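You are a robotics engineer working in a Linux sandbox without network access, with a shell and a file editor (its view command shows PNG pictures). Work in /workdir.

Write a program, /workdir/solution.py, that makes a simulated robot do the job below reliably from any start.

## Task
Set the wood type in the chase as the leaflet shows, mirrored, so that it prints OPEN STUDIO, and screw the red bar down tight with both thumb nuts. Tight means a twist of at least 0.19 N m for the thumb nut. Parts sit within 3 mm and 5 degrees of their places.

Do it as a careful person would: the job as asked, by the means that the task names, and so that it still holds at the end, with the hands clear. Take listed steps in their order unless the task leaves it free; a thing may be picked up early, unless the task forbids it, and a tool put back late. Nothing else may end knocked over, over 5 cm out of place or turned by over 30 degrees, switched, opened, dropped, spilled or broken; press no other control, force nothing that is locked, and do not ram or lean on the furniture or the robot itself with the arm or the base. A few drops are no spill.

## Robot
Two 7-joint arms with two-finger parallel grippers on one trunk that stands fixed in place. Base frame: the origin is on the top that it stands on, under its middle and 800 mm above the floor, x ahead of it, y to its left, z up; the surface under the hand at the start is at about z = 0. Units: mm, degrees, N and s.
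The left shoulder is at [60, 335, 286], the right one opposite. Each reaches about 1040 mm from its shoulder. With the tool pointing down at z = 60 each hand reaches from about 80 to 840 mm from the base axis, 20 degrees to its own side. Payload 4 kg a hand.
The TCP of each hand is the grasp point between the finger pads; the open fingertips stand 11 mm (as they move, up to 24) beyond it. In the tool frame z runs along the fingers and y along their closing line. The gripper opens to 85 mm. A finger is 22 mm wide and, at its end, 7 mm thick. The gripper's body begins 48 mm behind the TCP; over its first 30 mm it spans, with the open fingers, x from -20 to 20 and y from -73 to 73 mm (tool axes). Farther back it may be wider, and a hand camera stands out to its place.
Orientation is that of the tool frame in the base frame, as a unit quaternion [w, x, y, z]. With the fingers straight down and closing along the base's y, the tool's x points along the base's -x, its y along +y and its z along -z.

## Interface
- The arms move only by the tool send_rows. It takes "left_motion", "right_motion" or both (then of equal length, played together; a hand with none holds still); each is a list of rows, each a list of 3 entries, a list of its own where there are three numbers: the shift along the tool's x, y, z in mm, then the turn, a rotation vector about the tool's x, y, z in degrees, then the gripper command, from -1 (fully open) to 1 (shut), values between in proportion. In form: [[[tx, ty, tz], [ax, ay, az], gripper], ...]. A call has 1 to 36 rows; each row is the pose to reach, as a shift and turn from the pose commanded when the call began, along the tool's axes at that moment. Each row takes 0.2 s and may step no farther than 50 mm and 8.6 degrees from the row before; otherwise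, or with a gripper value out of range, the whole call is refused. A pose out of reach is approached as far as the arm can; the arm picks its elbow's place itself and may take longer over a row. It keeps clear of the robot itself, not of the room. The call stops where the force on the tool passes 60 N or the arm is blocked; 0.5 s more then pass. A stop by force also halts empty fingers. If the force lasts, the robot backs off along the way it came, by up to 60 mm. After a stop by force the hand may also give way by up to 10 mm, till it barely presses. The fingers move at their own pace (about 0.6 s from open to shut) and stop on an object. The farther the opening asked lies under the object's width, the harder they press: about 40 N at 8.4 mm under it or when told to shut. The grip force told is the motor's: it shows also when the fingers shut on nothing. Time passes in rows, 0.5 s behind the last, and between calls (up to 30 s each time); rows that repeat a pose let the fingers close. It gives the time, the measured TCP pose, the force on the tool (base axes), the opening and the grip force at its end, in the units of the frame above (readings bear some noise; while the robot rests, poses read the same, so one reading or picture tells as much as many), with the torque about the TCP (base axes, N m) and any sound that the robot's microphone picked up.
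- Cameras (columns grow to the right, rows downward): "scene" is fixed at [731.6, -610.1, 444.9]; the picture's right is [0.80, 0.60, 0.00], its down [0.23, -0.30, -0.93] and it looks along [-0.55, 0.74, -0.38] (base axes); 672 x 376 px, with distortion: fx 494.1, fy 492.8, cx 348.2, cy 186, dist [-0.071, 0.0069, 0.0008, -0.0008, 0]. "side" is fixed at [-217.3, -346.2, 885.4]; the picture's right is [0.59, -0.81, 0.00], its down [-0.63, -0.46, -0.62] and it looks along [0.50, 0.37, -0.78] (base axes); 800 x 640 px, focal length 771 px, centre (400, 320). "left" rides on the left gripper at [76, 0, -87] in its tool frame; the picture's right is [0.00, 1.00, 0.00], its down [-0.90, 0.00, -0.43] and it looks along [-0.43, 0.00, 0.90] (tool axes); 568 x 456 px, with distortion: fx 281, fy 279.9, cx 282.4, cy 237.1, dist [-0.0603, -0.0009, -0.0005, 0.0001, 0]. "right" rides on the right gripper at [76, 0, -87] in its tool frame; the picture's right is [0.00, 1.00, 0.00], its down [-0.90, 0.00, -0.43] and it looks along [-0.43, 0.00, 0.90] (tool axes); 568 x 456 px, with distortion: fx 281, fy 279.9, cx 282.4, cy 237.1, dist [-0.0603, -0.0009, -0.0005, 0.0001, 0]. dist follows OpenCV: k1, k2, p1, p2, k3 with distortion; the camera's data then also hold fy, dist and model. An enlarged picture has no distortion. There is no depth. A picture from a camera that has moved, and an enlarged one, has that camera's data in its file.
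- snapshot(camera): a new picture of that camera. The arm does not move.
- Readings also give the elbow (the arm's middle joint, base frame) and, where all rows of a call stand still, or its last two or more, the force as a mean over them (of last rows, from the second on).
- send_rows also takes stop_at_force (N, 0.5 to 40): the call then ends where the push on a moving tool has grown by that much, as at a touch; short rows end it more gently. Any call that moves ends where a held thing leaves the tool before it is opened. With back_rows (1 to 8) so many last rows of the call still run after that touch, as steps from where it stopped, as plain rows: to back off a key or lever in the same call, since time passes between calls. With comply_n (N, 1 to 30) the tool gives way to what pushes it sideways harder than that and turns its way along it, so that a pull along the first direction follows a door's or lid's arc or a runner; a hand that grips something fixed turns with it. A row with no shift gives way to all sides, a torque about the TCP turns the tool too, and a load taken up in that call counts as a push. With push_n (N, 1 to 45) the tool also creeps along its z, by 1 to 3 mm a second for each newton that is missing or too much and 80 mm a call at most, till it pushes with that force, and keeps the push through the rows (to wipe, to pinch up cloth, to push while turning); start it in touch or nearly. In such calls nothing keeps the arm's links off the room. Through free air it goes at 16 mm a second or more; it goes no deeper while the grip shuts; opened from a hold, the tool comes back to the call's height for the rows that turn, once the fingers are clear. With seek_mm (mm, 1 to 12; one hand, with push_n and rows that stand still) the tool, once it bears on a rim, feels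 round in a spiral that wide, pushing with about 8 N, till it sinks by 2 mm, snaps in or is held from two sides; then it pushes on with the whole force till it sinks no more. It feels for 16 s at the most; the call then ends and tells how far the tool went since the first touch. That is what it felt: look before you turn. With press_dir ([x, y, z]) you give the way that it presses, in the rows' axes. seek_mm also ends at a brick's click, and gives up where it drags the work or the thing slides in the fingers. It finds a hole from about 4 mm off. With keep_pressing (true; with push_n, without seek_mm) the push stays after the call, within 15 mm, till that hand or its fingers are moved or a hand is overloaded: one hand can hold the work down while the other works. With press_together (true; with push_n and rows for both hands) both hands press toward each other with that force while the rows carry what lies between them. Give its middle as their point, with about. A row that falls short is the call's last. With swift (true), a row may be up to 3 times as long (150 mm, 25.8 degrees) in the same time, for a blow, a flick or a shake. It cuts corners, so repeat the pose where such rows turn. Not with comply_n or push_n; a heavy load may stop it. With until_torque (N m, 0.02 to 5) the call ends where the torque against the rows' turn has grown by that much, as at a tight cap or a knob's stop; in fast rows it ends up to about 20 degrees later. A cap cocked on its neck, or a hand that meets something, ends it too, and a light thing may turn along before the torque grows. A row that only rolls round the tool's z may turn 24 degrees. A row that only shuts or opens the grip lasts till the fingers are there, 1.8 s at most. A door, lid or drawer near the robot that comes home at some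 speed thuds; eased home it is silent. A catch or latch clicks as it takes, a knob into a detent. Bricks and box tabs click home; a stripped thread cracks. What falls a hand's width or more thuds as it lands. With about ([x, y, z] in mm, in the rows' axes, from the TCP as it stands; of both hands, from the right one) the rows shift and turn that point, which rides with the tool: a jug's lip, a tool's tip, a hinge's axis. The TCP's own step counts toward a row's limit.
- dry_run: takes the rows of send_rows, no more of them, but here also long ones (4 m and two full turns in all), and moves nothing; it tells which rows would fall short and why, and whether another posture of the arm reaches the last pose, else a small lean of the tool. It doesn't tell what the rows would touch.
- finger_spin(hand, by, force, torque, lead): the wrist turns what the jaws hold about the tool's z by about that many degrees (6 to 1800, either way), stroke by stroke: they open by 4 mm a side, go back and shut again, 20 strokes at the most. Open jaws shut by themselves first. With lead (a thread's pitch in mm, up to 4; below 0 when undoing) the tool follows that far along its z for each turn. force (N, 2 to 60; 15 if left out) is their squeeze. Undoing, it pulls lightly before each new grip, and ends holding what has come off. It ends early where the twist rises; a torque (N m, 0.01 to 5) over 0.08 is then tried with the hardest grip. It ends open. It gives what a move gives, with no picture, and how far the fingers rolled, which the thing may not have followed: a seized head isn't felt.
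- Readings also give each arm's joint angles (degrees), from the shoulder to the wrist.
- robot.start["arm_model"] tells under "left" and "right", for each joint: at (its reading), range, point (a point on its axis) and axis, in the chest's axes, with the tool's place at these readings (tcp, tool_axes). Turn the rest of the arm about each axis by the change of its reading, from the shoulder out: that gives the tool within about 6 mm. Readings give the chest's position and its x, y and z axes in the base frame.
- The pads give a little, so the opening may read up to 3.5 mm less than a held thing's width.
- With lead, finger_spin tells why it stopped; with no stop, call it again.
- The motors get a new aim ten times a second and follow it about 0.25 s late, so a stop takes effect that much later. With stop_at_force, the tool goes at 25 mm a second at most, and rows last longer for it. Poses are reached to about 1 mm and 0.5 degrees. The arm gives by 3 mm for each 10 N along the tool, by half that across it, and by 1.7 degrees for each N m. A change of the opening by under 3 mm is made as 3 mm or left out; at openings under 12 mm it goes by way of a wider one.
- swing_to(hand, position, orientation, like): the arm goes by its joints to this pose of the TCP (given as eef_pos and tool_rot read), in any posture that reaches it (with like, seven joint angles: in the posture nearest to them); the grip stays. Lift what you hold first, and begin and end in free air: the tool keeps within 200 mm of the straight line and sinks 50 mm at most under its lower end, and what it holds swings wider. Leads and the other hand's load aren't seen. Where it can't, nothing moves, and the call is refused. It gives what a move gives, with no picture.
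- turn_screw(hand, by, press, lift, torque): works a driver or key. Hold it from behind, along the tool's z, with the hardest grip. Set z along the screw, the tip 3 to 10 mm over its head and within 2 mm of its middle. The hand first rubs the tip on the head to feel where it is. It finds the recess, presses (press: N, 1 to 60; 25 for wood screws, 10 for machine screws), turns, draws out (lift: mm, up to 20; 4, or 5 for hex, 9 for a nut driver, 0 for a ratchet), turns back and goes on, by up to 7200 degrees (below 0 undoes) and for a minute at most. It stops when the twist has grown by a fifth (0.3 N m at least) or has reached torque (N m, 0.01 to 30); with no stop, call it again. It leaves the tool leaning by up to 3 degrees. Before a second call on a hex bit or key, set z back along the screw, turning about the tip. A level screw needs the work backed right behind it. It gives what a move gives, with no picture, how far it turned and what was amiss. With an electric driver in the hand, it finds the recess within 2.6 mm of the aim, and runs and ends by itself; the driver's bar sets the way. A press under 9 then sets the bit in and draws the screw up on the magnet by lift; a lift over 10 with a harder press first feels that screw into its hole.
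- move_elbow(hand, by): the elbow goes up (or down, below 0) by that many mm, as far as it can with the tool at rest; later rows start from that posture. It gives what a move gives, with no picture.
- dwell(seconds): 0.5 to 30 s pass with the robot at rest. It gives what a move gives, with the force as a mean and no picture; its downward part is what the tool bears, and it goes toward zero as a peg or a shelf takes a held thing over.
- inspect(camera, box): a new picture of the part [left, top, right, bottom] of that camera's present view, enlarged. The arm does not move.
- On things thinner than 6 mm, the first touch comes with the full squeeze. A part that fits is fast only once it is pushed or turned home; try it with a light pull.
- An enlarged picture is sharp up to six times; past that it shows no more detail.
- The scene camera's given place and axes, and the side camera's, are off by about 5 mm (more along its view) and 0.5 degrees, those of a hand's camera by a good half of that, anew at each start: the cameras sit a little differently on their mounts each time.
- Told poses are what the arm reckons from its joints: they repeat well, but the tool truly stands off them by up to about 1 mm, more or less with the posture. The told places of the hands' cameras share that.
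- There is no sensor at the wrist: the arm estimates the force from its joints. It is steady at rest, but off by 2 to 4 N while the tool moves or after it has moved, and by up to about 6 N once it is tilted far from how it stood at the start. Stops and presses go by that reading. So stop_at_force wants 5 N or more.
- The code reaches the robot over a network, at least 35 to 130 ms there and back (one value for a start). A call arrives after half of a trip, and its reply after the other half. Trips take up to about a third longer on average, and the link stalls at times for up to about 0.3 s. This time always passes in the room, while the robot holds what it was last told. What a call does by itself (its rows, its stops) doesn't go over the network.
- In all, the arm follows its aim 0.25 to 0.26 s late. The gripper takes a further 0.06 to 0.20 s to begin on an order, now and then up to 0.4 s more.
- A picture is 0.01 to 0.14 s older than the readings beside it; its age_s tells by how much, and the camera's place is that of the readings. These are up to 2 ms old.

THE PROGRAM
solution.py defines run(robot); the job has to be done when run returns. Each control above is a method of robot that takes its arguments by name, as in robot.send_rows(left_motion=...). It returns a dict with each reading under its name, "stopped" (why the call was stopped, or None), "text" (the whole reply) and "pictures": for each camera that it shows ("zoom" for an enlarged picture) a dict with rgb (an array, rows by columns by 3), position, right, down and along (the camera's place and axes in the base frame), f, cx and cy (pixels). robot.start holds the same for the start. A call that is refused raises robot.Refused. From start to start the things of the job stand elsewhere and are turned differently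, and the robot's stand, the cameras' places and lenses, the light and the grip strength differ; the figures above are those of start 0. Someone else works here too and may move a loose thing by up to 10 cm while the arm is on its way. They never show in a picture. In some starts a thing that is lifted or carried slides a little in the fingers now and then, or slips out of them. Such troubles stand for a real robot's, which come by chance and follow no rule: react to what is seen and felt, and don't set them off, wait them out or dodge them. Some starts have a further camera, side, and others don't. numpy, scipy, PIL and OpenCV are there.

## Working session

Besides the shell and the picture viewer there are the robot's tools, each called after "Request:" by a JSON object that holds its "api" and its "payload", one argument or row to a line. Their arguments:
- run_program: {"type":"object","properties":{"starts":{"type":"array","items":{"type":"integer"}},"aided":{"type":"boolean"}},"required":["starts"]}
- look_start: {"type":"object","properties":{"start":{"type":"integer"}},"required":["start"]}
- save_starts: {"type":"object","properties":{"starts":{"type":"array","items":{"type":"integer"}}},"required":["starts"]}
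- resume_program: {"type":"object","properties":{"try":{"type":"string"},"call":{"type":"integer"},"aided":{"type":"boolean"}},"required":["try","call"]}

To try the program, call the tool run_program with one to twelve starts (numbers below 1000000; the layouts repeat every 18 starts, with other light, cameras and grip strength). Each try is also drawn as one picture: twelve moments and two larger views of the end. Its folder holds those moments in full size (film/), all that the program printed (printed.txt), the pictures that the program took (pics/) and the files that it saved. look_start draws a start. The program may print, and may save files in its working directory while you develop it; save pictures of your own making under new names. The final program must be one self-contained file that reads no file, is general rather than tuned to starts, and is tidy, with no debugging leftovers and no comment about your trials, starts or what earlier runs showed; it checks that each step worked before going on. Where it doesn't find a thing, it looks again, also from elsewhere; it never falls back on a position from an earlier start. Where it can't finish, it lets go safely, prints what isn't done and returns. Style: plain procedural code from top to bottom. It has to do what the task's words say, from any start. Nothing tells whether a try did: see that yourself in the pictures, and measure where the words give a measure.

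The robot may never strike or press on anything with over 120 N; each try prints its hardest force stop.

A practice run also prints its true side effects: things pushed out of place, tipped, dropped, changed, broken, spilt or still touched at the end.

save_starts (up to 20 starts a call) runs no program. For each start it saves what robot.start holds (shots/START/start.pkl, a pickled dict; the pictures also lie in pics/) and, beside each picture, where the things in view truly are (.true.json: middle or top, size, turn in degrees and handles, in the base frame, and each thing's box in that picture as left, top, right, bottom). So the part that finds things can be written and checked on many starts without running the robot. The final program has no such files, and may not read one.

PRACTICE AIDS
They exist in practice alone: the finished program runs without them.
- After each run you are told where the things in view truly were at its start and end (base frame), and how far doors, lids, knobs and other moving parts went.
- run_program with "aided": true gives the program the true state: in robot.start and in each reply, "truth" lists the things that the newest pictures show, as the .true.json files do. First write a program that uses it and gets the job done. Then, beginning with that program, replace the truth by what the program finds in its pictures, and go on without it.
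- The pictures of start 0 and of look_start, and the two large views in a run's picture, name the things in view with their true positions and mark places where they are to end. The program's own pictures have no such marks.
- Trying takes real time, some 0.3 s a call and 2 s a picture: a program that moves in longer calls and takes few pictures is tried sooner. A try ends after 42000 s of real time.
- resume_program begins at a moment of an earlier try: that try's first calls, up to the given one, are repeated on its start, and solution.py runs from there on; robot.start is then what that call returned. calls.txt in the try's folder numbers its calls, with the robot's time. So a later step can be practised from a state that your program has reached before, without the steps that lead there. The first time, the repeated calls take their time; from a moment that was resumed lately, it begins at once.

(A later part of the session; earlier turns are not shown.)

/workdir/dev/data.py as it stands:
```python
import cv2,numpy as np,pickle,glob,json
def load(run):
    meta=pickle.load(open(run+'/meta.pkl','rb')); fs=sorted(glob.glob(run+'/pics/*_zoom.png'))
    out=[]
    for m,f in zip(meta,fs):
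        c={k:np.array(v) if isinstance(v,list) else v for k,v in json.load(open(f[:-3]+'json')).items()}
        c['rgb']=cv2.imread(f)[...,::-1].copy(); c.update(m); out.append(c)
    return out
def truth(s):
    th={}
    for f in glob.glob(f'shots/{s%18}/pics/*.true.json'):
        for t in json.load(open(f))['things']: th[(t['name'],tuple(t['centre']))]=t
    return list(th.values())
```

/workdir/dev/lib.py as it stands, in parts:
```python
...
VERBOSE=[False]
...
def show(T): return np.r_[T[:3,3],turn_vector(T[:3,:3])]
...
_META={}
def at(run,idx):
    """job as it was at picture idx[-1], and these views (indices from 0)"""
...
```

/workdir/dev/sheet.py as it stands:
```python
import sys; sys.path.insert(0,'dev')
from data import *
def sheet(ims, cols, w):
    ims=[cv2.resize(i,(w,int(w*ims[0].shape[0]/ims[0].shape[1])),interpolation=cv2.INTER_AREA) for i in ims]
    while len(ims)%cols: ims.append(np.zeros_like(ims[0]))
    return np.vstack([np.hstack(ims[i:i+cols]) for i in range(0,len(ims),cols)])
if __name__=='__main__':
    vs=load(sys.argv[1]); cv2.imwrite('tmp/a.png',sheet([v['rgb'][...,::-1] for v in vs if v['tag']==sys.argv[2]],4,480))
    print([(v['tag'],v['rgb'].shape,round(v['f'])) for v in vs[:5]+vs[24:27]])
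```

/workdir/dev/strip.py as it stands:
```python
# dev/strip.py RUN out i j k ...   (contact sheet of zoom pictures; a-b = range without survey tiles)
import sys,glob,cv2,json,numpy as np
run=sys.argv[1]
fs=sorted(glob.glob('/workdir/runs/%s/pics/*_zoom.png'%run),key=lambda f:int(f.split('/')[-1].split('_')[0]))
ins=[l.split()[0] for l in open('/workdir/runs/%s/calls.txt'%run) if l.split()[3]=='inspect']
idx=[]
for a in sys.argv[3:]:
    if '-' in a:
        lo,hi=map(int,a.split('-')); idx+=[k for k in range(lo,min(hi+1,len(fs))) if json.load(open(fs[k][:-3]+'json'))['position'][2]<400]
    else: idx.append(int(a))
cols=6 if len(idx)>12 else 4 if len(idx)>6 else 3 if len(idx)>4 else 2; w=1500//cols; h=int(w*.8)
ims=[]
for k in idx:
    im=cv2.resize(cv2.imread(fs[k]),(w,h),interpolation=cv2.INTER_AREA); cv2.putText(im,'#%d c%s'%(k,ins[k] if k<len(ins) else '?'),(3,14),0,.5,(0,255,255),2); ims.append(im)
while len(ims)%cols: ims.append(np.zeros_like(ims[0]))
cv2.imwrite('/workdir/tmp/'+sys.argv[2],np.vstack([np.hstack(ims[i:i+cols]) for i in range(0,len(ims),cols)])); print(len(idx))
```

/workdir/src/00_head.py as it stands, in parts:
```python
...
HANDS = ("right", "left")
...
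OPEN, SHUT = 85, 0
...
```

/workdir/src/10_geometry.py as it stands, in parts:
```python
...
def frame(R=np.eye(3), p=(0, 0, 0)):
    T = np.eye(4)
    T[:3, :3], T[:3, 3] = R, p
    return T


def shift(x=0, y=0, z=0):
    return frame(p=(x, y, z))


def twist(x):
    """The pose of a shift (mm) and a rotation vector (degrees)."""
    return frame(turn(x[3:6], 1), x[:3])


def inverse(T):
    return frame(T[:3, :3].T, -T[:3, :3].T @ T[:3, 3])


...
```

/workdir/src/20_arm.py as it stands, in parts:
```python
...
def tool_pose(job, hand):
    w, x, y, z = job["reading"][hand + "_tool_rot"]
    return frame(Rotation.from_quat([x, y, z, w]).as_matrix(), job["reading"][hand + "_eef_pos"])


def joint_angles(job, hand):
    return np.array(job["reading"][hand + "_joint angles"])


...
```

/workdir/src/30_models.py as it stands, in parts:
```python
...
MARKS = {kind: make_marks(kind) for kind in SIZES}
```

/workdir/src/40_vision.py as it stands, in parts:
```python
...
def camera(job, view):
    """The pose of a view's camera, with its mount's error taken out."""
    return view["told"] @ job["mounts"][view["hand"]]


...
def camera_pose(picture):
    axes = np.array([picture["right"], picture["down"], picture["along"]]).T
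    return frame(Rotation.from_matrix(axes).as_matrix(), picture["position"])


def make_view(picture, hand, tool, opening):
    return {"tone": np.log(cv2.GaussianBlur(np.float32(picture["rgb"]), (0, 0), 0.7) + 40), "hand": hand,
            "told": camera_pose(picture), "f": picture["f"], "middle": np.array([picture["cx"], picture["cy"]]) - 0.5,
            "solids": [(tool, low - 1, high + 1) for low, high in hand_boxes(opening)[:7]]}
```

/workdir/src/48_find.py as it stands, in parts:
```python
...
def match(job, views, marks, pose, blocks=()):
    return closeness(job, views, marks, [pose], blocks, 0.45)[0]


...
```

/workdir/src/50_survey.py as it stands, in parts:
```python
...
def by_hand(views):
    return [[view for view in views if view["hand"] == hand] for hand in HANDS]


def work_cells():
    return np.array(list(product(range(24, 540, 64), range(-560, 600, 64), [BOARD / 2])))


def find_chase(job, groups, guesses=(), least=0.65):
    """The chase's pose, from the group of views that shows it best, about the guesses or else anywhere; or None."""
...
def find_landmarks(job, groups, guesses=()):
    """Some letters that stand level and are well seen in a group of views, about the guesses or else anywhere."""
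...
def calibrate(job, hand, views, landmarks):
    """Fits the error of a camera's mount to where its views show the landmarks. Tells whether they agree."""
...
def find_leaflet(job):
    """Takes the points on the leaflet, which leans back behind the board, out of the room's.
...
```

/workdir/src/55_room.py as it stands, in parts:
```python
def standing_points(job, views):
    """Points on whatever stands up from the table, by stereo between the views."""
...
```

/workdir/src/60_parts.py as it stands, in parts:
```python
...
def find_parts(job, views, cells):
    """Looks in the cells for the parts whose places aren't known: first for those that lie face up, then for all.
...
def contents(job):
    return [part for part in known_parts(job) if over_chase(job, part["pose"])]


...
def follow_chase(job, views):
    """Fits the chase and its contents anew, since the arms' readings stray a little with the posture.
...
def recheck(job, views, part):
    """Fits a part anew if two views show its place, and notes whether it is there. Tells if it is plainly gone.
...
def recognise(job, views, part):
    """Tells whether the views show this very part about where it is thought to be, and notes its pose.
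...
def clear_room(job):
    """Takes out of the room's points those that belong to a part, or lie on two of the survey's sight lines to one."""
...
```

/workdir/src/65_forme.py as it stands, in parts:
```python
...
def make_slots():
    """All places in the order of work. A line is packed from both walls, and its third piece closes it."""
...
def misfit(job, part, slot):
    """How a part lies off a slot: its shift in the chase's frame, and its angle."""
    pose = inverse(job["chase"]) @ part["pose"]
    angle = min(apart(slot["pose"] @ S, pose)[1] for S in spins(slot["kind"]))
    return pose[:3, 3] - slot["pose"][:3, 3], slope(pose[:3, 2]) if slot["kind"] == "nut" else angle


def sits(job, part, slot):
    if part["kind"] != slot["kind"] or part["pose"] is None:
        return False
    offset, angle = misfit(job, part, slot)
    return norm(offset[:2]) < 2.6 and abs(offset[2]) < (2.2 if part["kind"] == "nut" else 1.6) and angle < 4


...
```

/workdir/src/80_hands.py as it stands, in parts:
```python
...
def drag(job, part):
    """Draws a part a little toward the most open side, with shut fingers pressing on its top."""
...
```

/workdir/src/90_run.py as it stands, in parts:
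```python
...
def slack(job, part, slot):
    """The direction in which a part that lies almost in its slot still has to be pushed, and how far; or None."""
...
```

```bash
cd /workdir && cat > dev/mkmeta.py <<'E'
"""mkmeta.py RUN: rebuilds meta.pkl (hand, tool, mounts, chase, room, first parts) for a run of the clean build"""
exec(open('/workdir/dev/lib.py').read())
run=sys.argv[1]; s=int(run.split('start')[1]); own=pickle.load(open('/workdir/shots/%d/start.pkl'%s,'rb'))
fs=sorted(glob.glob(run+'/pics/*_zoom.png'),key=lambda f:int(f.split('/')[-1].split('_')[0]))
class R: start=own
job=dict(robot=R,reading=own,slots=make_slots(),chase=None,board=None,room=np.zeros((0,3)),leaflet=np.zeros((0,3)),eyes=[],held=None,clues=[],false=[],failed=[],mounts={h:np.eye(4) for h in HANDS},opening={h:OPEN for h in HANDS})
job['parts']=[dict(kind=sl['kind'],pose=None,sure=False,seen=False,place=None,faced=[],misses=0) for sl in job['slots']]
job['lenses']={h:inverse(tool_pose(job,h))@camera_pose(own['pictures'][h]) for h in HANDS}
J=[{k:np.array(v) if isinstance(v,list) else v for k,v in json.load(open(f[:-3]+'json')).items()} for f in fs]
F={h:own['pictures'][h]['f'] for h in HANDS}; print(F,sorted({j['f'] for j in J[:48]}))
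meta=[]; hand='left'
for i,p in enumerate(J):
    T=camera_pose(p); miss={h:abs((568*F[h]/p['f']+.5)%1-.5) for h in HANDS}
    if abs(miss['left']-miss['right'])>.12 and min(miss.values())<.08: hand=min(HANDS,key=miss.get)
    if i<48: hand='left' if i<24 else 'right'
    wide=p['f']<max(F.values())*1.05 and p['position'][2]>400
    meta.append(dict(hand=hand,tool=T@inverse(job['lenses'][hand]),opening=OPEN,tag='wide' if wide else 'tile' if p['position'][2]>400 else 'close',q={h:joint_angles(job,h) for h in HANDS},held=None))
print(''.join(m['hand'][0] for m in meta))
def view(i):
    p=dict(J[i]); p['rgb']=cv2.imread(fs[i])[...,::-1].copy(); v=make_view(p,meta[i]['hand'],meta[i]['tool'],OPEN)
    for y in (-335,335): v['solids'].append((frame(p=(60,y,286)),-np.r_[42,42,286],np.full(3,42)))
    return v
n=int(sys.argv[2]) if len(sys.argv)>2 else 56
views=[view(i) for i in range(48)]; close=[view(i) for i in range(48,n)]
VERBOSE[0]=True
job['chase']=job['board']=find_chase(job,by_hand(views)); job['room']=standing_points(job,views[::4])
L=find_landmarks(job,by_hand(views))
for h in HANDS: calibrate(job,h,views+close,L)
L=find_landmarks(job,[views+close],[p for _,p in L])
for h in HANDS: calibrate(job,h,views+close,L)
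job['chase']=job['board']=find_chase(job,[views+close],[job['chase']]); print(show(job['chase']))
job['eyes']=[camera(job,v)[:3,3] for v in views[::4]]; find_leaflet(job); VERBOSE[0]=False; find_parts(job,views,work_cells()); clear_room(job)
for i,m in enumerate(meta): m.update(parts=job['parts'],chase=job['chase'],board=job['board'],mounts=job['mounts'],room=job['room'] if i==0 else None,leaflet=job['leaflet'] if i==0 else None,eyes=job['eyes'])
pickle.dump(meta,open(run+'/meta.pkl','wb'))
E
(time python3 dev/mkmeta.py runs/036_start94 > tmp/mm94.txt 2>&1) 2>&1 | grep real & python3 dev/mkmeta.py runs/036_start78 > tmp/mm78.txt 2>&1; wait; cat tmp/mm94.txt tmp/mm78.txt; cat src/30_models.py
```

```text
real	1m53.155s
{'right': 281.0, 'left': 281.0} [237.9, 550.9, 551.9, 586.7]
llllllllllllllllllllllllrrrrrrrrrrrrrrrrrrrrrrrrrrrrrrrrrrrrrrrrrrrrrrrrrrrrrrrrrrrrrrrrrrrrrrrrrrrrrrrrrrrrrrrrrrrrrrrrrrrrrrrrrrrrrrrrrrrrrrrrrrrrrrrrrrrrrrrrrrrrrrrrrrrrrrrrrrrrrrrrrrrrrrrrrrrrrrrrrrrrrrrrrrrrrrrrrrrrrrrrrrrrrrrrrrrrrrrrrrrrrrrrrrrrrrrrrrrrrrrrrrrrrrrrrrrrrrrrrrrrrrrrrrrrrrrrrrrrrrrrrrrrrrrrrrrrrrrrrrrrrrrrrrrrrrrrrrrrrrrrrrrrrrrrrrrrrrrrrrrrrrrrrrrrrrrrrrrrrrrrrrrrrrrrrrrrrrrrrrrrrrrrrrrrrrrrrrrrrrrrrrrrrrrrrrrrrrrrrrrrrrrrrrrrrrrrrrrrrrrrrrrrrrrrrrrrrrrrrrrrrrrrrrrrrrrrrrrrrrrrrrrrrrrrrrrrrrrrrr
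calibrate right 12 [ 0.79  1.15 -4.13 -0.14 -0.13  0.08] 0.2
calibrate left 5 [ 0.04  0.34 -0.92 -0.07 -0.03  0.15] 0.04
calibrate right 14 [ 0.38  1.42 -0.31  0.02 -0.01 -0.05] 0.3
calibrate left 5 [-0.01  0.33 -1.44 -0.07 -0.05  0.21] 0.04
[303.72 -50.85  12.     0.     0.     0.02]
{'right': 281.0, 'left': 281.0} [237.9, 550.9, 551.9, 586.7]
llllllllllllllllllllllllrrrrrrrrrrrrrrrrrrrrrrrrrrrrrrrrrrrrrrrrrrrrrrrrrrrrrrrrrrrrrrrrrrrrrrrrrrrrrrrrrrrrrrrrrrrrrrrrrrrrrrrrrrrrrrrrrrrrrrrrrrrrrrrrrrrrrrrrrrrrrrrrrrrrrrrrrrrrrrrrrrrrrrrrrrrrrrrrrrrrrrrrrrrrrrrrrrrrrrrrrrrrrrrrrrrrrrrrrrrrrrrrrrrrrrrrrrrrrrrrrrrrrrrrrrrrrrrrrrrrrrrrrrrrrrrrrrrrrrrrrrrrrrrrrrrrrrrrrrrrrrrrrrrrrrrrrrrrrrrrrrrrrrrrrrrrrrrrrrrrrrrrrrrrrrrrrrrrrrrrrrrrrrrrrrrrrrrrrrrrrrrrrrrrrrrrrrrrrrrrrrrrrrrrrrrrrrrrrrrrrrrrrrrrrrrrrrrrrrrrrrrrrrrrrrrrrrrrrrrrrrrrrrrrrrrrrrrrrrrrrrrrrrrrrrrrrrrrrrrrrrrrrrrrrrrrrrrrrrrrrrrrrrrrrrrrrrrrrrrrrrrrrrrrrrrrrrrrrrrrrrrrrrrrrrrrrrrrrrrrrrrrrrrrrrrrrrrrrrrrrrrrrrrrrrrrrrrrrrrrrrrrrrrrrrrrrrrrrrrrrrrrrrrrrrrrrrrrrrrrrrrrrrrrrrrrrrrrrrrrrrrrrrrrrrrrrrrrrrrrrrrrrrrrrrrr
calibrate right 31 [1.31 2.43 3.4  0.26 0.22 0.28] 0.17
calibrate left 26 [ 1.92  0.54 -6.75  0.13 -0.39  0.02] 0.24
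calibrate right 26 [1.39 3.1  3.43 0.26 0.22 0.23] 0.18
calibrate left 22 [ 1.1   0.16 -6.92  0.08 -0.49 -0.02] 0.17
[304.56  50.14  12.     0.     0.     0.06]


# ---------------------------------------------------------------- models of the things

def rectangle(x, y, width, height):
    return [(x + i * width / 2, y + j * height / 2) for i, j in ((1, 1), (-1, 1), (-1, -1), (1, -1))]


def circle(x, y, radius):
    return [(x + radius * np.cos(a), y + radius * np.sin(a)) for a in np.radians(np.arange(0, 360, 22.5))]


def glyph(letter):
    """The outlines of a mirrored letter: counter-clockwise round the ink, clockwise round a counter."""
    a, b, s, c = WIDTHS[letter] / 2 - 2.35, 18.8, 6.3, 5.6
    counter = rectangle(0, 0, 2 * (a - s), 2 * (b - s))[::-1]
    half = {"O": [(a, c - b), (a, b - c), (a - c, b), (c - a, b)],
            "I": [(a, -b), (a, b)],
            "N": [(a, -b), (a, b), (a - s, b), (s - a, -4.8), (s - a, b)],
            "S": [(a, c - b), (a, s - b), (s - a, s - b), (s - a, -s / 2), (a - c, -s / 2), (a, c - s / 2),
                  (a, b - c), (a - c, b), (c - a, b)]}
    if letter in half:
        return [half[letter] + [(-x, -y) for x, y in half[letter]]] + [counter] * (letter == "O")
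    return {"D": [[(a, b), (c - a, b), (-a, b - c), (-a, c - b), (c - a, -b), (a, -b)], counter],
            "U": [[(-a, b), (-a, c - b), (c - a, -b), (a - c, -b), (a, c - b), (a, b), (a - s, b), (a - s, s - b),
                   (s - a, s - b), (s - a, b)]],
            "P": [[(a, b), (c - a, b), (-a, b - c), (-a, 1.1), (c - a, -4.6), (a - s, -4.6), (a - s, -b), (a, -b)],
                  rectangle(0, 7.1, 2 * (a - s), 10.8)[::-1]],
            "E": [[(a, b), (-a, b), (-a, b - s), (a - s, b - s), (a - s, s / 2), (3.2 - a, s / 2), (3.2 - a, -s / 2),
                   (a - s, -s / 2), (a - s, s - b), (-a, s - b), (-a, -b), (a, -b)]],
            "T": [[(a, b), (-a, b), (-a, b - s), (-s / 2, b - s), (-s / 2, -b), (s / 2, -b), (s / 2, b - s),
                   (a, b - s)]]}[letter]


def prism(shape, bottom, top, step, colour, style="free", radius=0.0):
    """The marks on an upright prism's edges and sides.

    A mark is a row: its place, the edge's direction, the normals of the two faces that meet there, the edge's radius,
    the fewest and the most of these faces that face the camera when the mark shows, and its colour (0 on an edge).
    A dark "relief" shows only its far top edge and its near foot, a "hole" its rims and a "collar" its near top edge.
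    """
    ring = np.c_[shape, np.zeros(len(shape))]
    edges = np.roll(ring, -1, 0) - ring
    normals = np.cross(edges, Z) / norm(edges, axis=1)[:, None]
    marks, middle = [], (top + bottom) / 2
    for corner, side, out, before in zip(ring, edges, normals, np.roll(normals, 1, 0)):
        count, along, aslant = max(round(norm(side) / step), 1), side / norm(side), 0.6 * out + 0.8 * Z
        rims = {"free": [(top, out, Z, 1, 2, 0), (bottom, out, -Z, 1, 2, 0), (middle, out, out, 2, 2, colour)],
                "relief": [(top, out, Z, 1, 1, 0), (bottom, out, Z, 2, 2, 0)],
                "hole": [(top, Z, Z, 2, 2, 0), (bottom, -Z, -Z, 2, 2, 0)],
                "collar": [(top, out, aslant, 2, 2, 0), (middle, out, aslant, 2, 2, colour)]}[style]
        for p in corner + np.outer((np.arange(count) + 0.5) / count, side):
            marks += [np.r_[p + z * Z, along, a, b, radius * (not rest[2]), rest] for z, a, b, *rest in rims]
        if style == "free":
            sharp = out @ before < 0.5
            for z in np.arange(bottom + step / 2, top, step):
                marks.append(np.r_[corner + z * Z, Z, out, before, radius * sharp, 1, 1 + sharp, 0])
    return marks


def patch(outlines, z, normal, step, colour):
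    """The colour marks on the level face within these outlines."""
    shapes = [np.float32(ring) for ring in outlines]
    low, high = np.vstack(shapes).min(0), np.vstack(shapes).max(0)
    marks = []
    for x, y in product(*(np.arange(a + 1.3, b, step) for a, b in zip(low, high))):
        depths = np.array([cv2.pointPolygonTest(shape, (float(x), float(y)), True) for shape in shapes])
        if (depths > 0).sum() % 2 and np.abs(depths).min() > 1:
            marks.append(np.r_[x, y, z, X, normal, normal, 0, 2, 2, colour])
    return marks


def moved_marks(marks, T):
    return np.c_[apply(T, marks[:, :3]), (marks[:, 3:12].reshape(-1, 3, 3) @ T[:3, :3].T).reshape(-1, 9), marks[:, 12:]]


def make_marks(kind):
    """All marks of a thing in its own frame, shuffled."""
    width, length, height = SIZES[kind]
    body, top = rectangle(0, 0, width, length), height / 2
    if kind == "chase":
        foot = -width / 2
        walls = [*body[2:], *body[:2], (foot, INNER), (HEAD, INNER), (HEAD, -INNER), (foot, -INNER)]
        marks = prism(walls, -3, WALL, 7, INK, radius=1) + patch([walls], WALL, Z, 8, INK)
        marks = [mark for mark in marks if mark[2] == WALL or abs(mark[1]) > INNER + 5 or mark[0] > HEAD + 5]
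        for x, y, z in STUDS:
            marks += prism(circle(x, y, 3), z, z, 5, INK, "hole")
    elif kind in WIDTHS:
        ink = glyph(kind)
        marks = prism(body, -top, top - RELIEF, 4, WOOD, radius=0.5) + patch([body], -top, -Z, 6, WOOD)
        marks += patch(ink, top, Z, 3.5, INK) + patch([body] + ink, top - RELIEF, Z, 3.5, SHOULDER)
        for shape in ink:
            marks += prism(shape, top - RELIEF, top, 3.5, WOOD, "relief")
    elif kind == "nut":
        wheel, collar, hole = (circle(0, 0, radius) for radius in (width / 2, 9, 4.1))
        marks = prism(wheel, COLLAR - top, top, 3, BRASS) + patch([wheel, hole], top, Z, 3.5, BRASS)
        marks += prism(hole[::-1], -top, top, 3, BRASS, "hole")
        under = prism(collar, top - COLLAR, top, 2, BRASS, "collar") + patch([collar, hole], top, Z, 3.5, BRASS)
        under += patch([wheel, collar], top - COLLAR, Z, 3.5, BRASS)
        marks += list(moved_marks(np.array(under), frame(FACES[5])))
    else:
        colour, holes = (RED, [circle(x, -11, 4.5) for x in (-44, 44)]) if kind == "bar" else (PALE, [])
        step = 6 if width > 100 else 3
        marks = prism(body, -top, top, step, colour, radius=0.5)
        marks += patch([body] + holes, top, Z, 1.5 * step, colour) + patch([body] + holes, -top, -Z, 1.5 * step, colour)
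        for hole in holes:
            marks += prism(hole[::-1], -top, top, step, colour, "hole")
    return np.random.default_rng(0).permutation(np.array(marks))


MARKS = {kind: make_marks(kind) for kind in SIZES}
```

```bash
cd /workdir && cat >> dev/lib.py <<'E'
def at2(run,idx,hand=None):
    """like at, for a rebuilt meta: the hand is the one whose mount suits the chase best"""
    job,views=at(run,idx); job['eyes']=_META[run][0][0].get('eyes',[])
    def sc(h):
        for v in views: v['hand']=h
        return match(job,views,MARKS['chase'],job['chase'])
    h=hand or max(HANDS,key=sc); sc(h); return job,views
def set_upto(job,n):
    for part,slot in list(zip(job['parts'],job['slots']))[:n]: part.update(pose=job['chase']@slot['pose'],sure=True,seen=True); slot['done']=True
E
python3 - <<'E'
import pickle
m=pickle.load(open('/workdir/runs/036_start94/meta.pkl','rb')); o=pickle.load(open('/workdir/runs/035_start94/meta.pkl','rb'))
for e in m: e['mounts']=o[100]['mounts']; e['chase']=o[70]['chase']; e['board']=o[70]['board']
pickle.dump(m,open('/workdir/runs/036_start94/meta.pkl','wb'))
E
cat > dev/x.py <<'E'
exec(open('/workdir/dev/lib.py').read())
VERBOSE[0]=True
run='runs/036_start94'; pose=None
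for i in (115,117,119,121,123,125,127):
    job,views=at2(run,[i,i+1]); set_upto(job,6); part=job['parts'][6]; slot=job['slots'][6]
    part.update(pose=job['chase']@shift(-20 if i==115 else 1)@slot['pose'] if i<121 else pose,sure=False,seen=True)
    print('---',i,views[0]['hand']); follow_chase(job,views)
    for o in contents(job): recheck(job,views,o)
    if not part['sure']: recognise(job,views,part)
    if part['pose'] is None: continue
    pose=part['pose']; print('misfit',*misfit(job,part,slot),part['pose'][2,:3],slack(job,part,slot))
E
python3 dev/x.py; python3 dev/strip.py 036_start94 a.png 111-116
```

```text
--- 115 right
   chase [ 1.11  0.73 -1.04  0.27]
misfit [-20.94   0.01  -0.  ] 0.23278728160742276 [-0. -0.  1.] (array([ 1., -0.,  0.]), np.float64(20.942580551445758))
--- 117 right
   chase [ 0.77  0.81 -0.89  0.36]
   recheck strip 2 [0.75 0.71] [-0.41 -0.94  0.84  0.08 -0.17 -0.21]
   recognise strip as strip 0.75 0.6 [  -0.77   -1.74    1.24    1.01   -8.93 -179.63] 6
misfit [-0.29  0.93  0.  ] 0.12046144210292606 [-0.  0.  1.] None
--- 119 right
   chase [ 0.9   0.84 -0.96  0.32]
   recheck strip 2 [0.75 0.71] [-0.2  -0.95  0.73  0.12 -0.   -0.24]
   recognise strip as strip 0.75 0.69 [-1.02 -2.1   0.93 -6.71 -1.05  0.39] 7
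misfit [-1.03  0.88 -0.  ] 0.192877925570555 [0. 0. 1.] None
--- 121 right
   chase [ 0.78  0.84 -0.94  0.42]
   recheck strip 2 [0.46 0.44] [-0.11 -0.42 -0.1   0.05  0.14 -0.27]
   recognise strip as strip 0.86 0.43 [  1.68 -12.28  -1.19  89.95  -3.52  -3.52] 90
misfit [-12.4    0.13  -1.5 ] 90.06901086977103 [-0.  1. -0.] None
--- 123 right
   chase [ 0.77  0.82 -0.69  0.49]
   recheck O 2 [0.76 0.72] [-0.21 -0.28  1.03  0.51 -0.36  0.19]
   recheck strip 2 [0.59 0.85] [ 0.55  0.32  2.5   0.34 -0.51  0.8 ]
misfit [-14.28   0.14  -1.5 ] 90.07871005122081 [-0.  1.  0.] None
--- 125 right
   chase [ 0.64  0.86 -0.75  0.37]
misfit [-14.12   0.05  -1.5 ] 90.07756494256135 [-0.  1.  0.] None
--- 127 right
   chase [ 0.76  1.06 -0.7   0.33]
misfit [-14.19   0.14  -1.5 ] 90.06311775252202 [-0.  1.  0.] None
6
```

View /workdir/tmp/a.png

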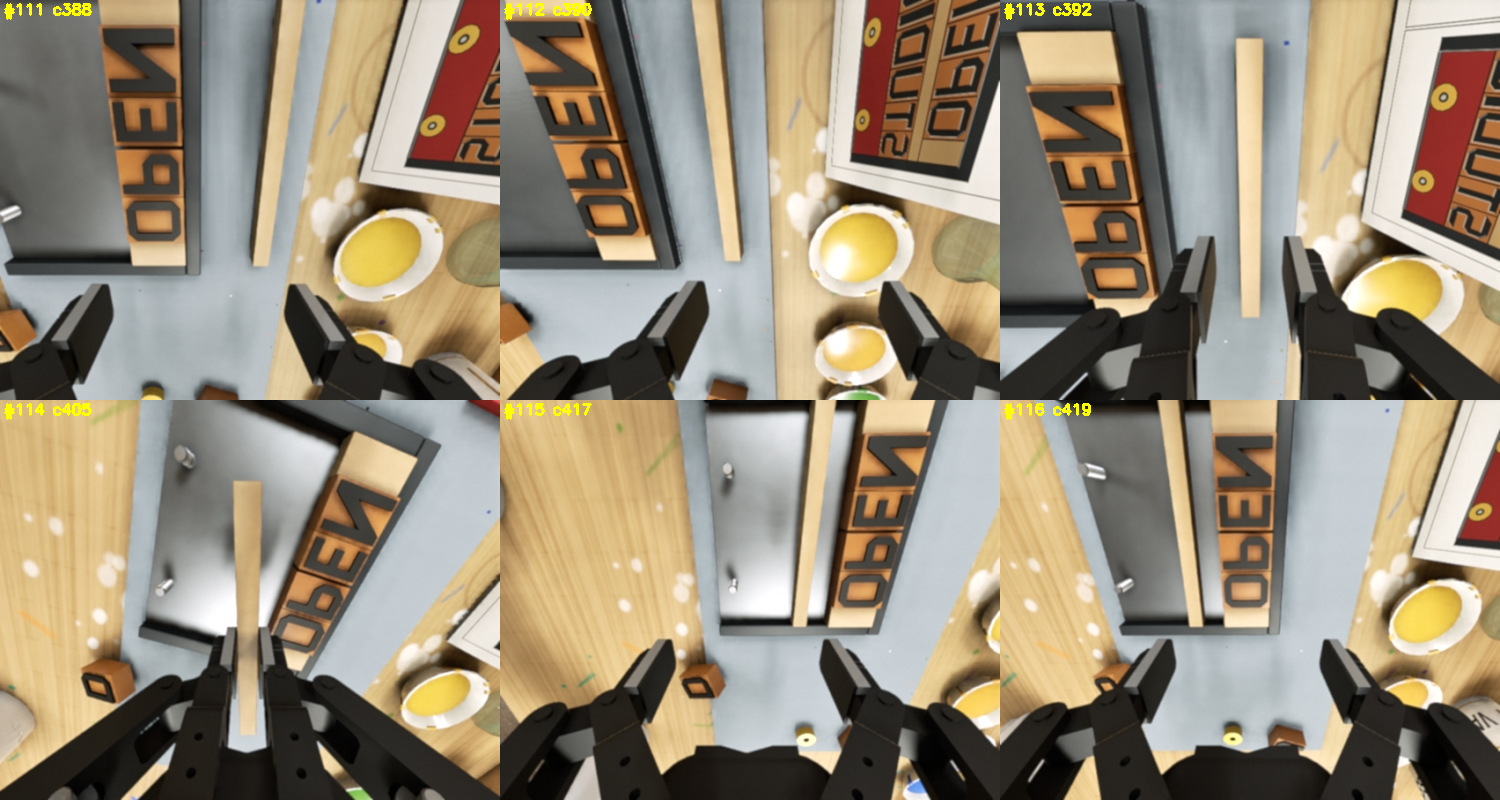

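```bash
cd /workdir
cat > dev/x.py <<'E'
exec(open('/workdir/dev/lib.py').read())
run='runs/036_start94'; rng=np.random.default_rng(int(sys.argv[1]))
for n in range(5):
  pose=None; tw=twist(rng.normal(0,1,6)*(0.6,0.6,0,0,0,0.3))
  for i in (117,119):
    job,views=at2(run,[i,i+1],'right'); set_upto(job,6); part=job['parts'][6]; slot=job['slots'][6]
    for o in job['parts'][:6]: o['pose']=o['pose']@twist(rng.normal(0,1,6)*(0.3,0.3,0,0,0,0.3))
    part.update(pose=job['chase']@tw@slot['pose'] if pose is None else pose,sure=False,seen=True)
    follow_chase(job,views)
    for o in contents(job): recheck(job,views,o)
    s=part['sure']
    if not part['sure']: recognise(job,views,part)
    if part['pose'] is None: print(i,'lost'); break
    pose=part['pose']; print(i,s,'misfit',*misfit(job,part,slot),part['pose'][2,:3],slack(job,part,slot),sits(job,part,slot),[o['kind'] for o in contents(job) if not o['sure']])
E
python3 dev/x.py 1 > tmp/o1.txt & python3 dev/x.py 2; wait; cat tmp/o1.txt
```

```text
117 False misfit [ 0.78 -0.15 -1.5 ] 90.00001613487622 [-0.  1.  0.] None False []
119 True misfit [ 0.98  1.56 -1.5 ] 90.00027519346912 [0. 1. 0.] None False []
117 False misfit [-0.19  0.2   0.  ] 0.0597261144929329 [0. 0. 1.] None True []
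119 False misfit [1.17 1.09 7.18] 81.93279394057127 [0.09 0.99 0.14] None False []
117 False misfit [-0.16  0.65 -0.  ] 0.06190412313182255 [ 0. -0.  1.] None True []
119 False misfit [0.99 0.99 7.66] 81.86980609549633 [0.08 0.99 0.14] None False []
117 False misfit [-0.22  0.34  0.  ] 0.1514489564175802 [-0. -0.  1.] None True []
119 False misfit [ 1.28 -0.47  8.29] 81.85217883513145 [0.07 0.99 0.14] None False []
117 False misfit [ 0.77 -0.11 -1.5 ] 90.00004707426596 [-0.  1. -0.] None False []
119 True misfit [ 0.68  1.51 -1.5 ] 90.00022002658842 [ 0.  1. -0.] None False []
117 False misfit [0.47 1.   2.49] 82.29578944061147 [0.01 0.99 0.13] None False []
119 True misfit [0.79 1.12 2.15] 82.36298926839815 [0.02 0.99 0.13] None False []
117 False misfit [ 0.81  4.13 -1.5 ] 90.00000226379615 [0. 1. 0.] None False []
119 True misfit [ 0.84  4.21 -1.5 ] 90.00029712773114 [-0.  1.  0.] None False []
117 False misfit [-0.19  0.5   0.  ] 0.11657679457075461 [ 0. -0.  1.] None True []
119 False misfit [0.97 1.17 7.92] 81.92626835917937 [0.09 0.99 0.14] None False []
117 False misfit [0.32 0.8  5.67] 4.121953048618526 [-0.05 -0.05  1.  ] None False []
119 False misfit [ 0.55  1.57 -1.5 ] 90.00023244873523 [0. 1. 0.] None False []
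117 False misfit [-0.11  0.65  0.  ] 0.10665239506150054 [ 0. -0.  1.] None True []
119 False misfit [1.   1.   7.59] 81.87545720895076 [0.08 0.99 0.14] None False []
```

View /workdir/tmp/c.png

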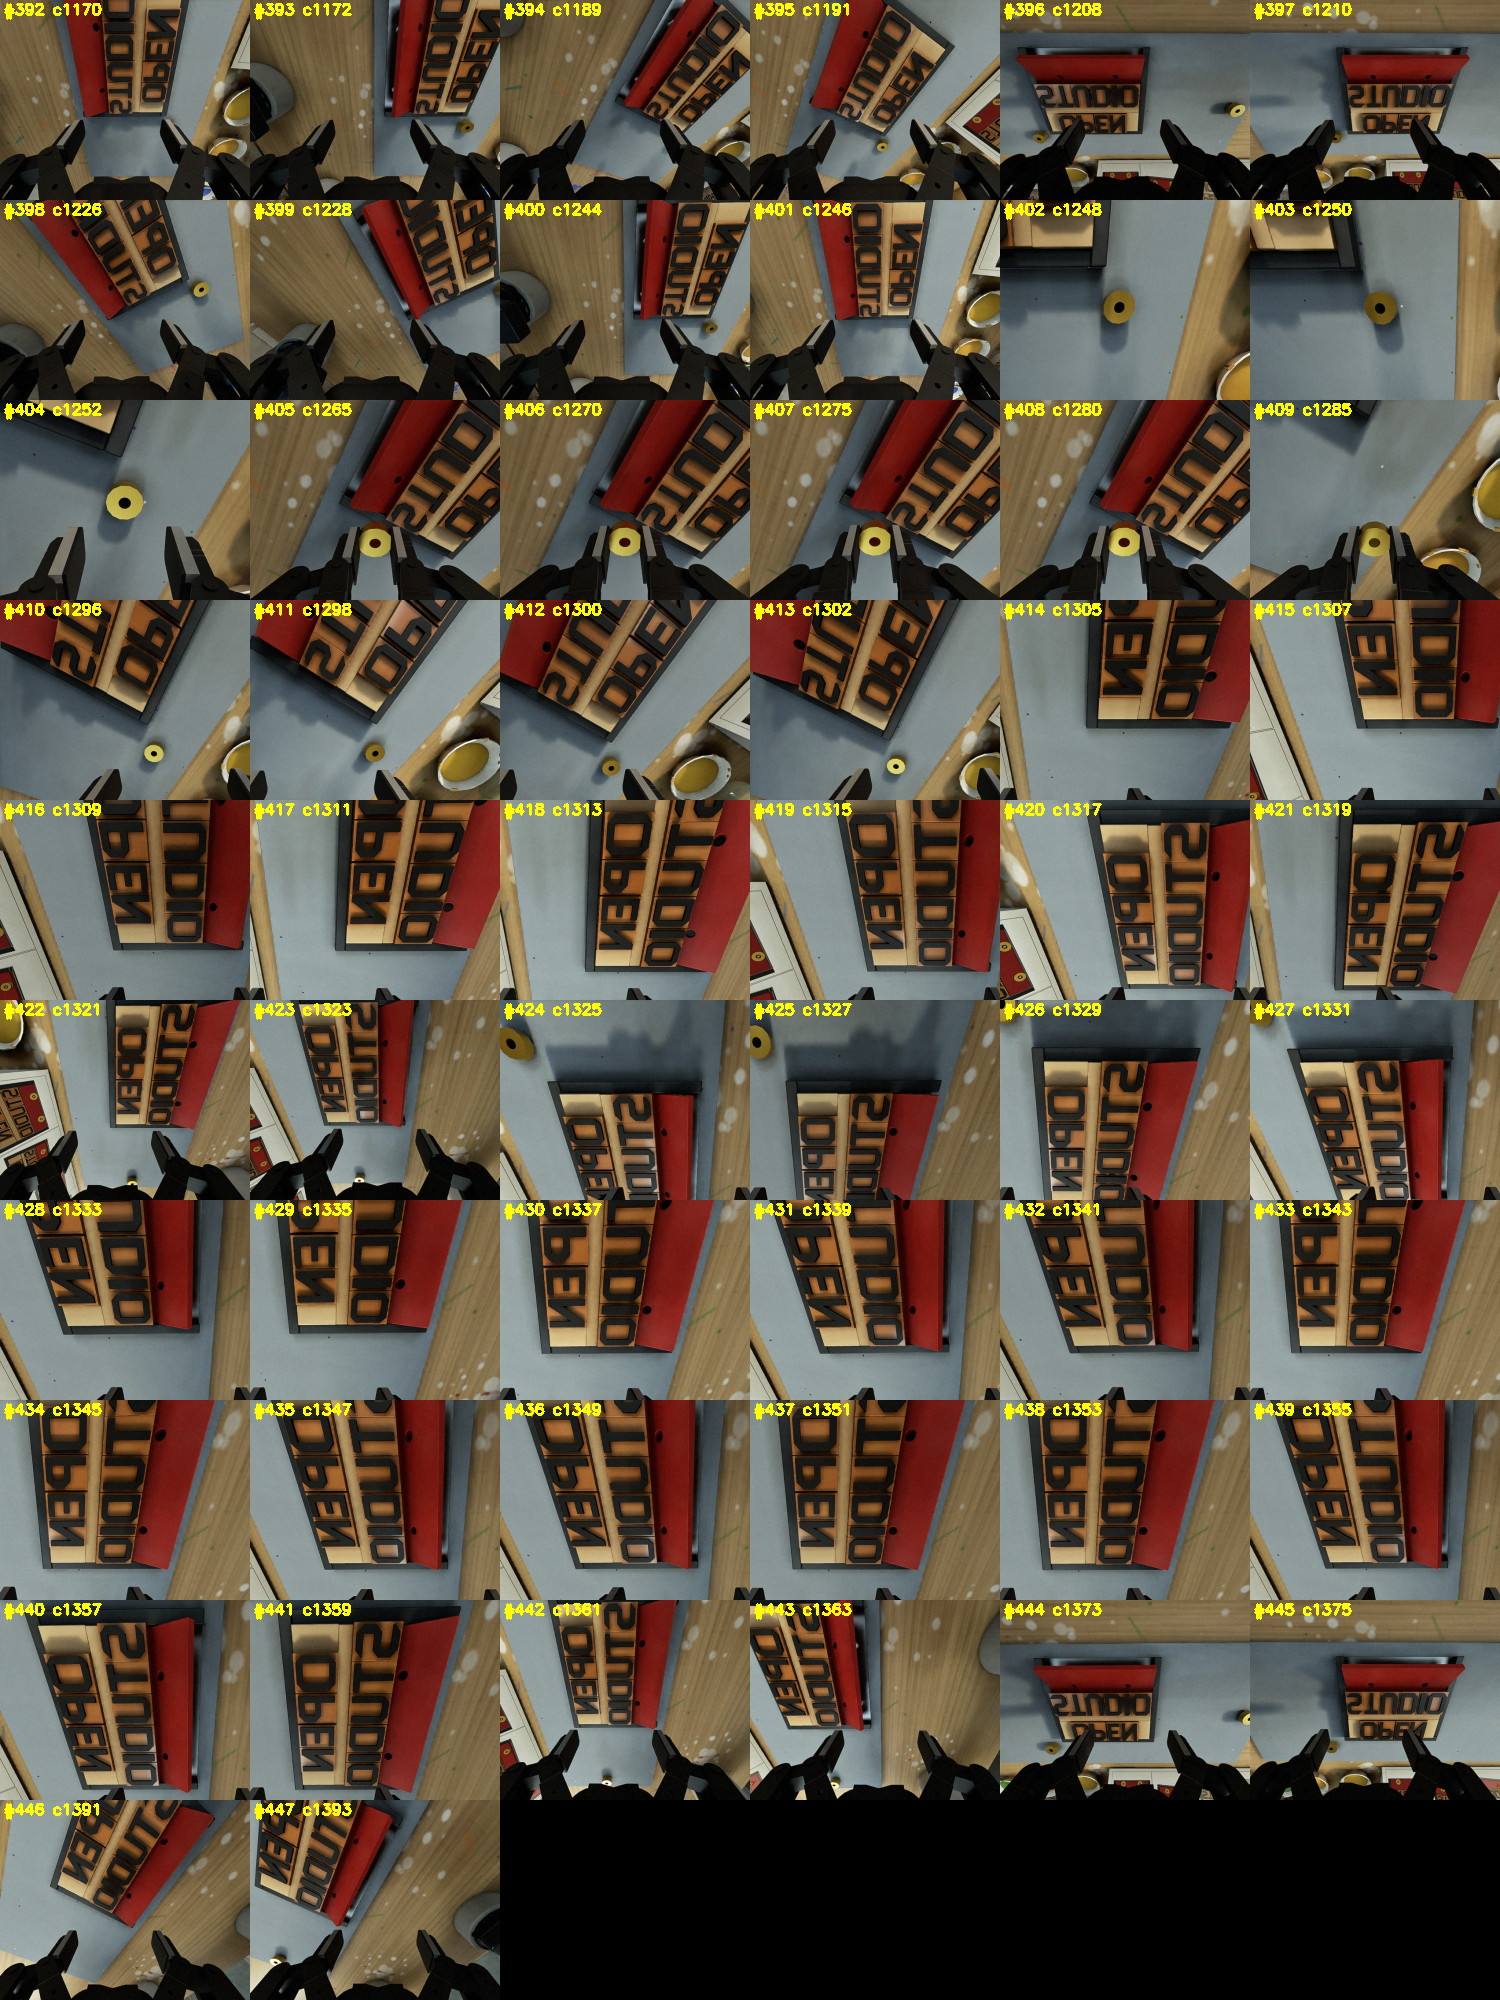

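```bash
cd /workdir
grep -c "plan strip staged" runs/*/log.txt | grep -v ":0"; grep -h -A12 "plan strip staged" runs/03[45]_start69/log.txt runs/029*/log.txt runs/031*/log.txt | grep -E "strip" | cut -c1-150 | head -30
python3 dev/strip.py 036_start94 a.png 214 215 216 251
```

```text
runs/020_start34/log.txt:3
runs/023_start44/log.txt:1
4
```

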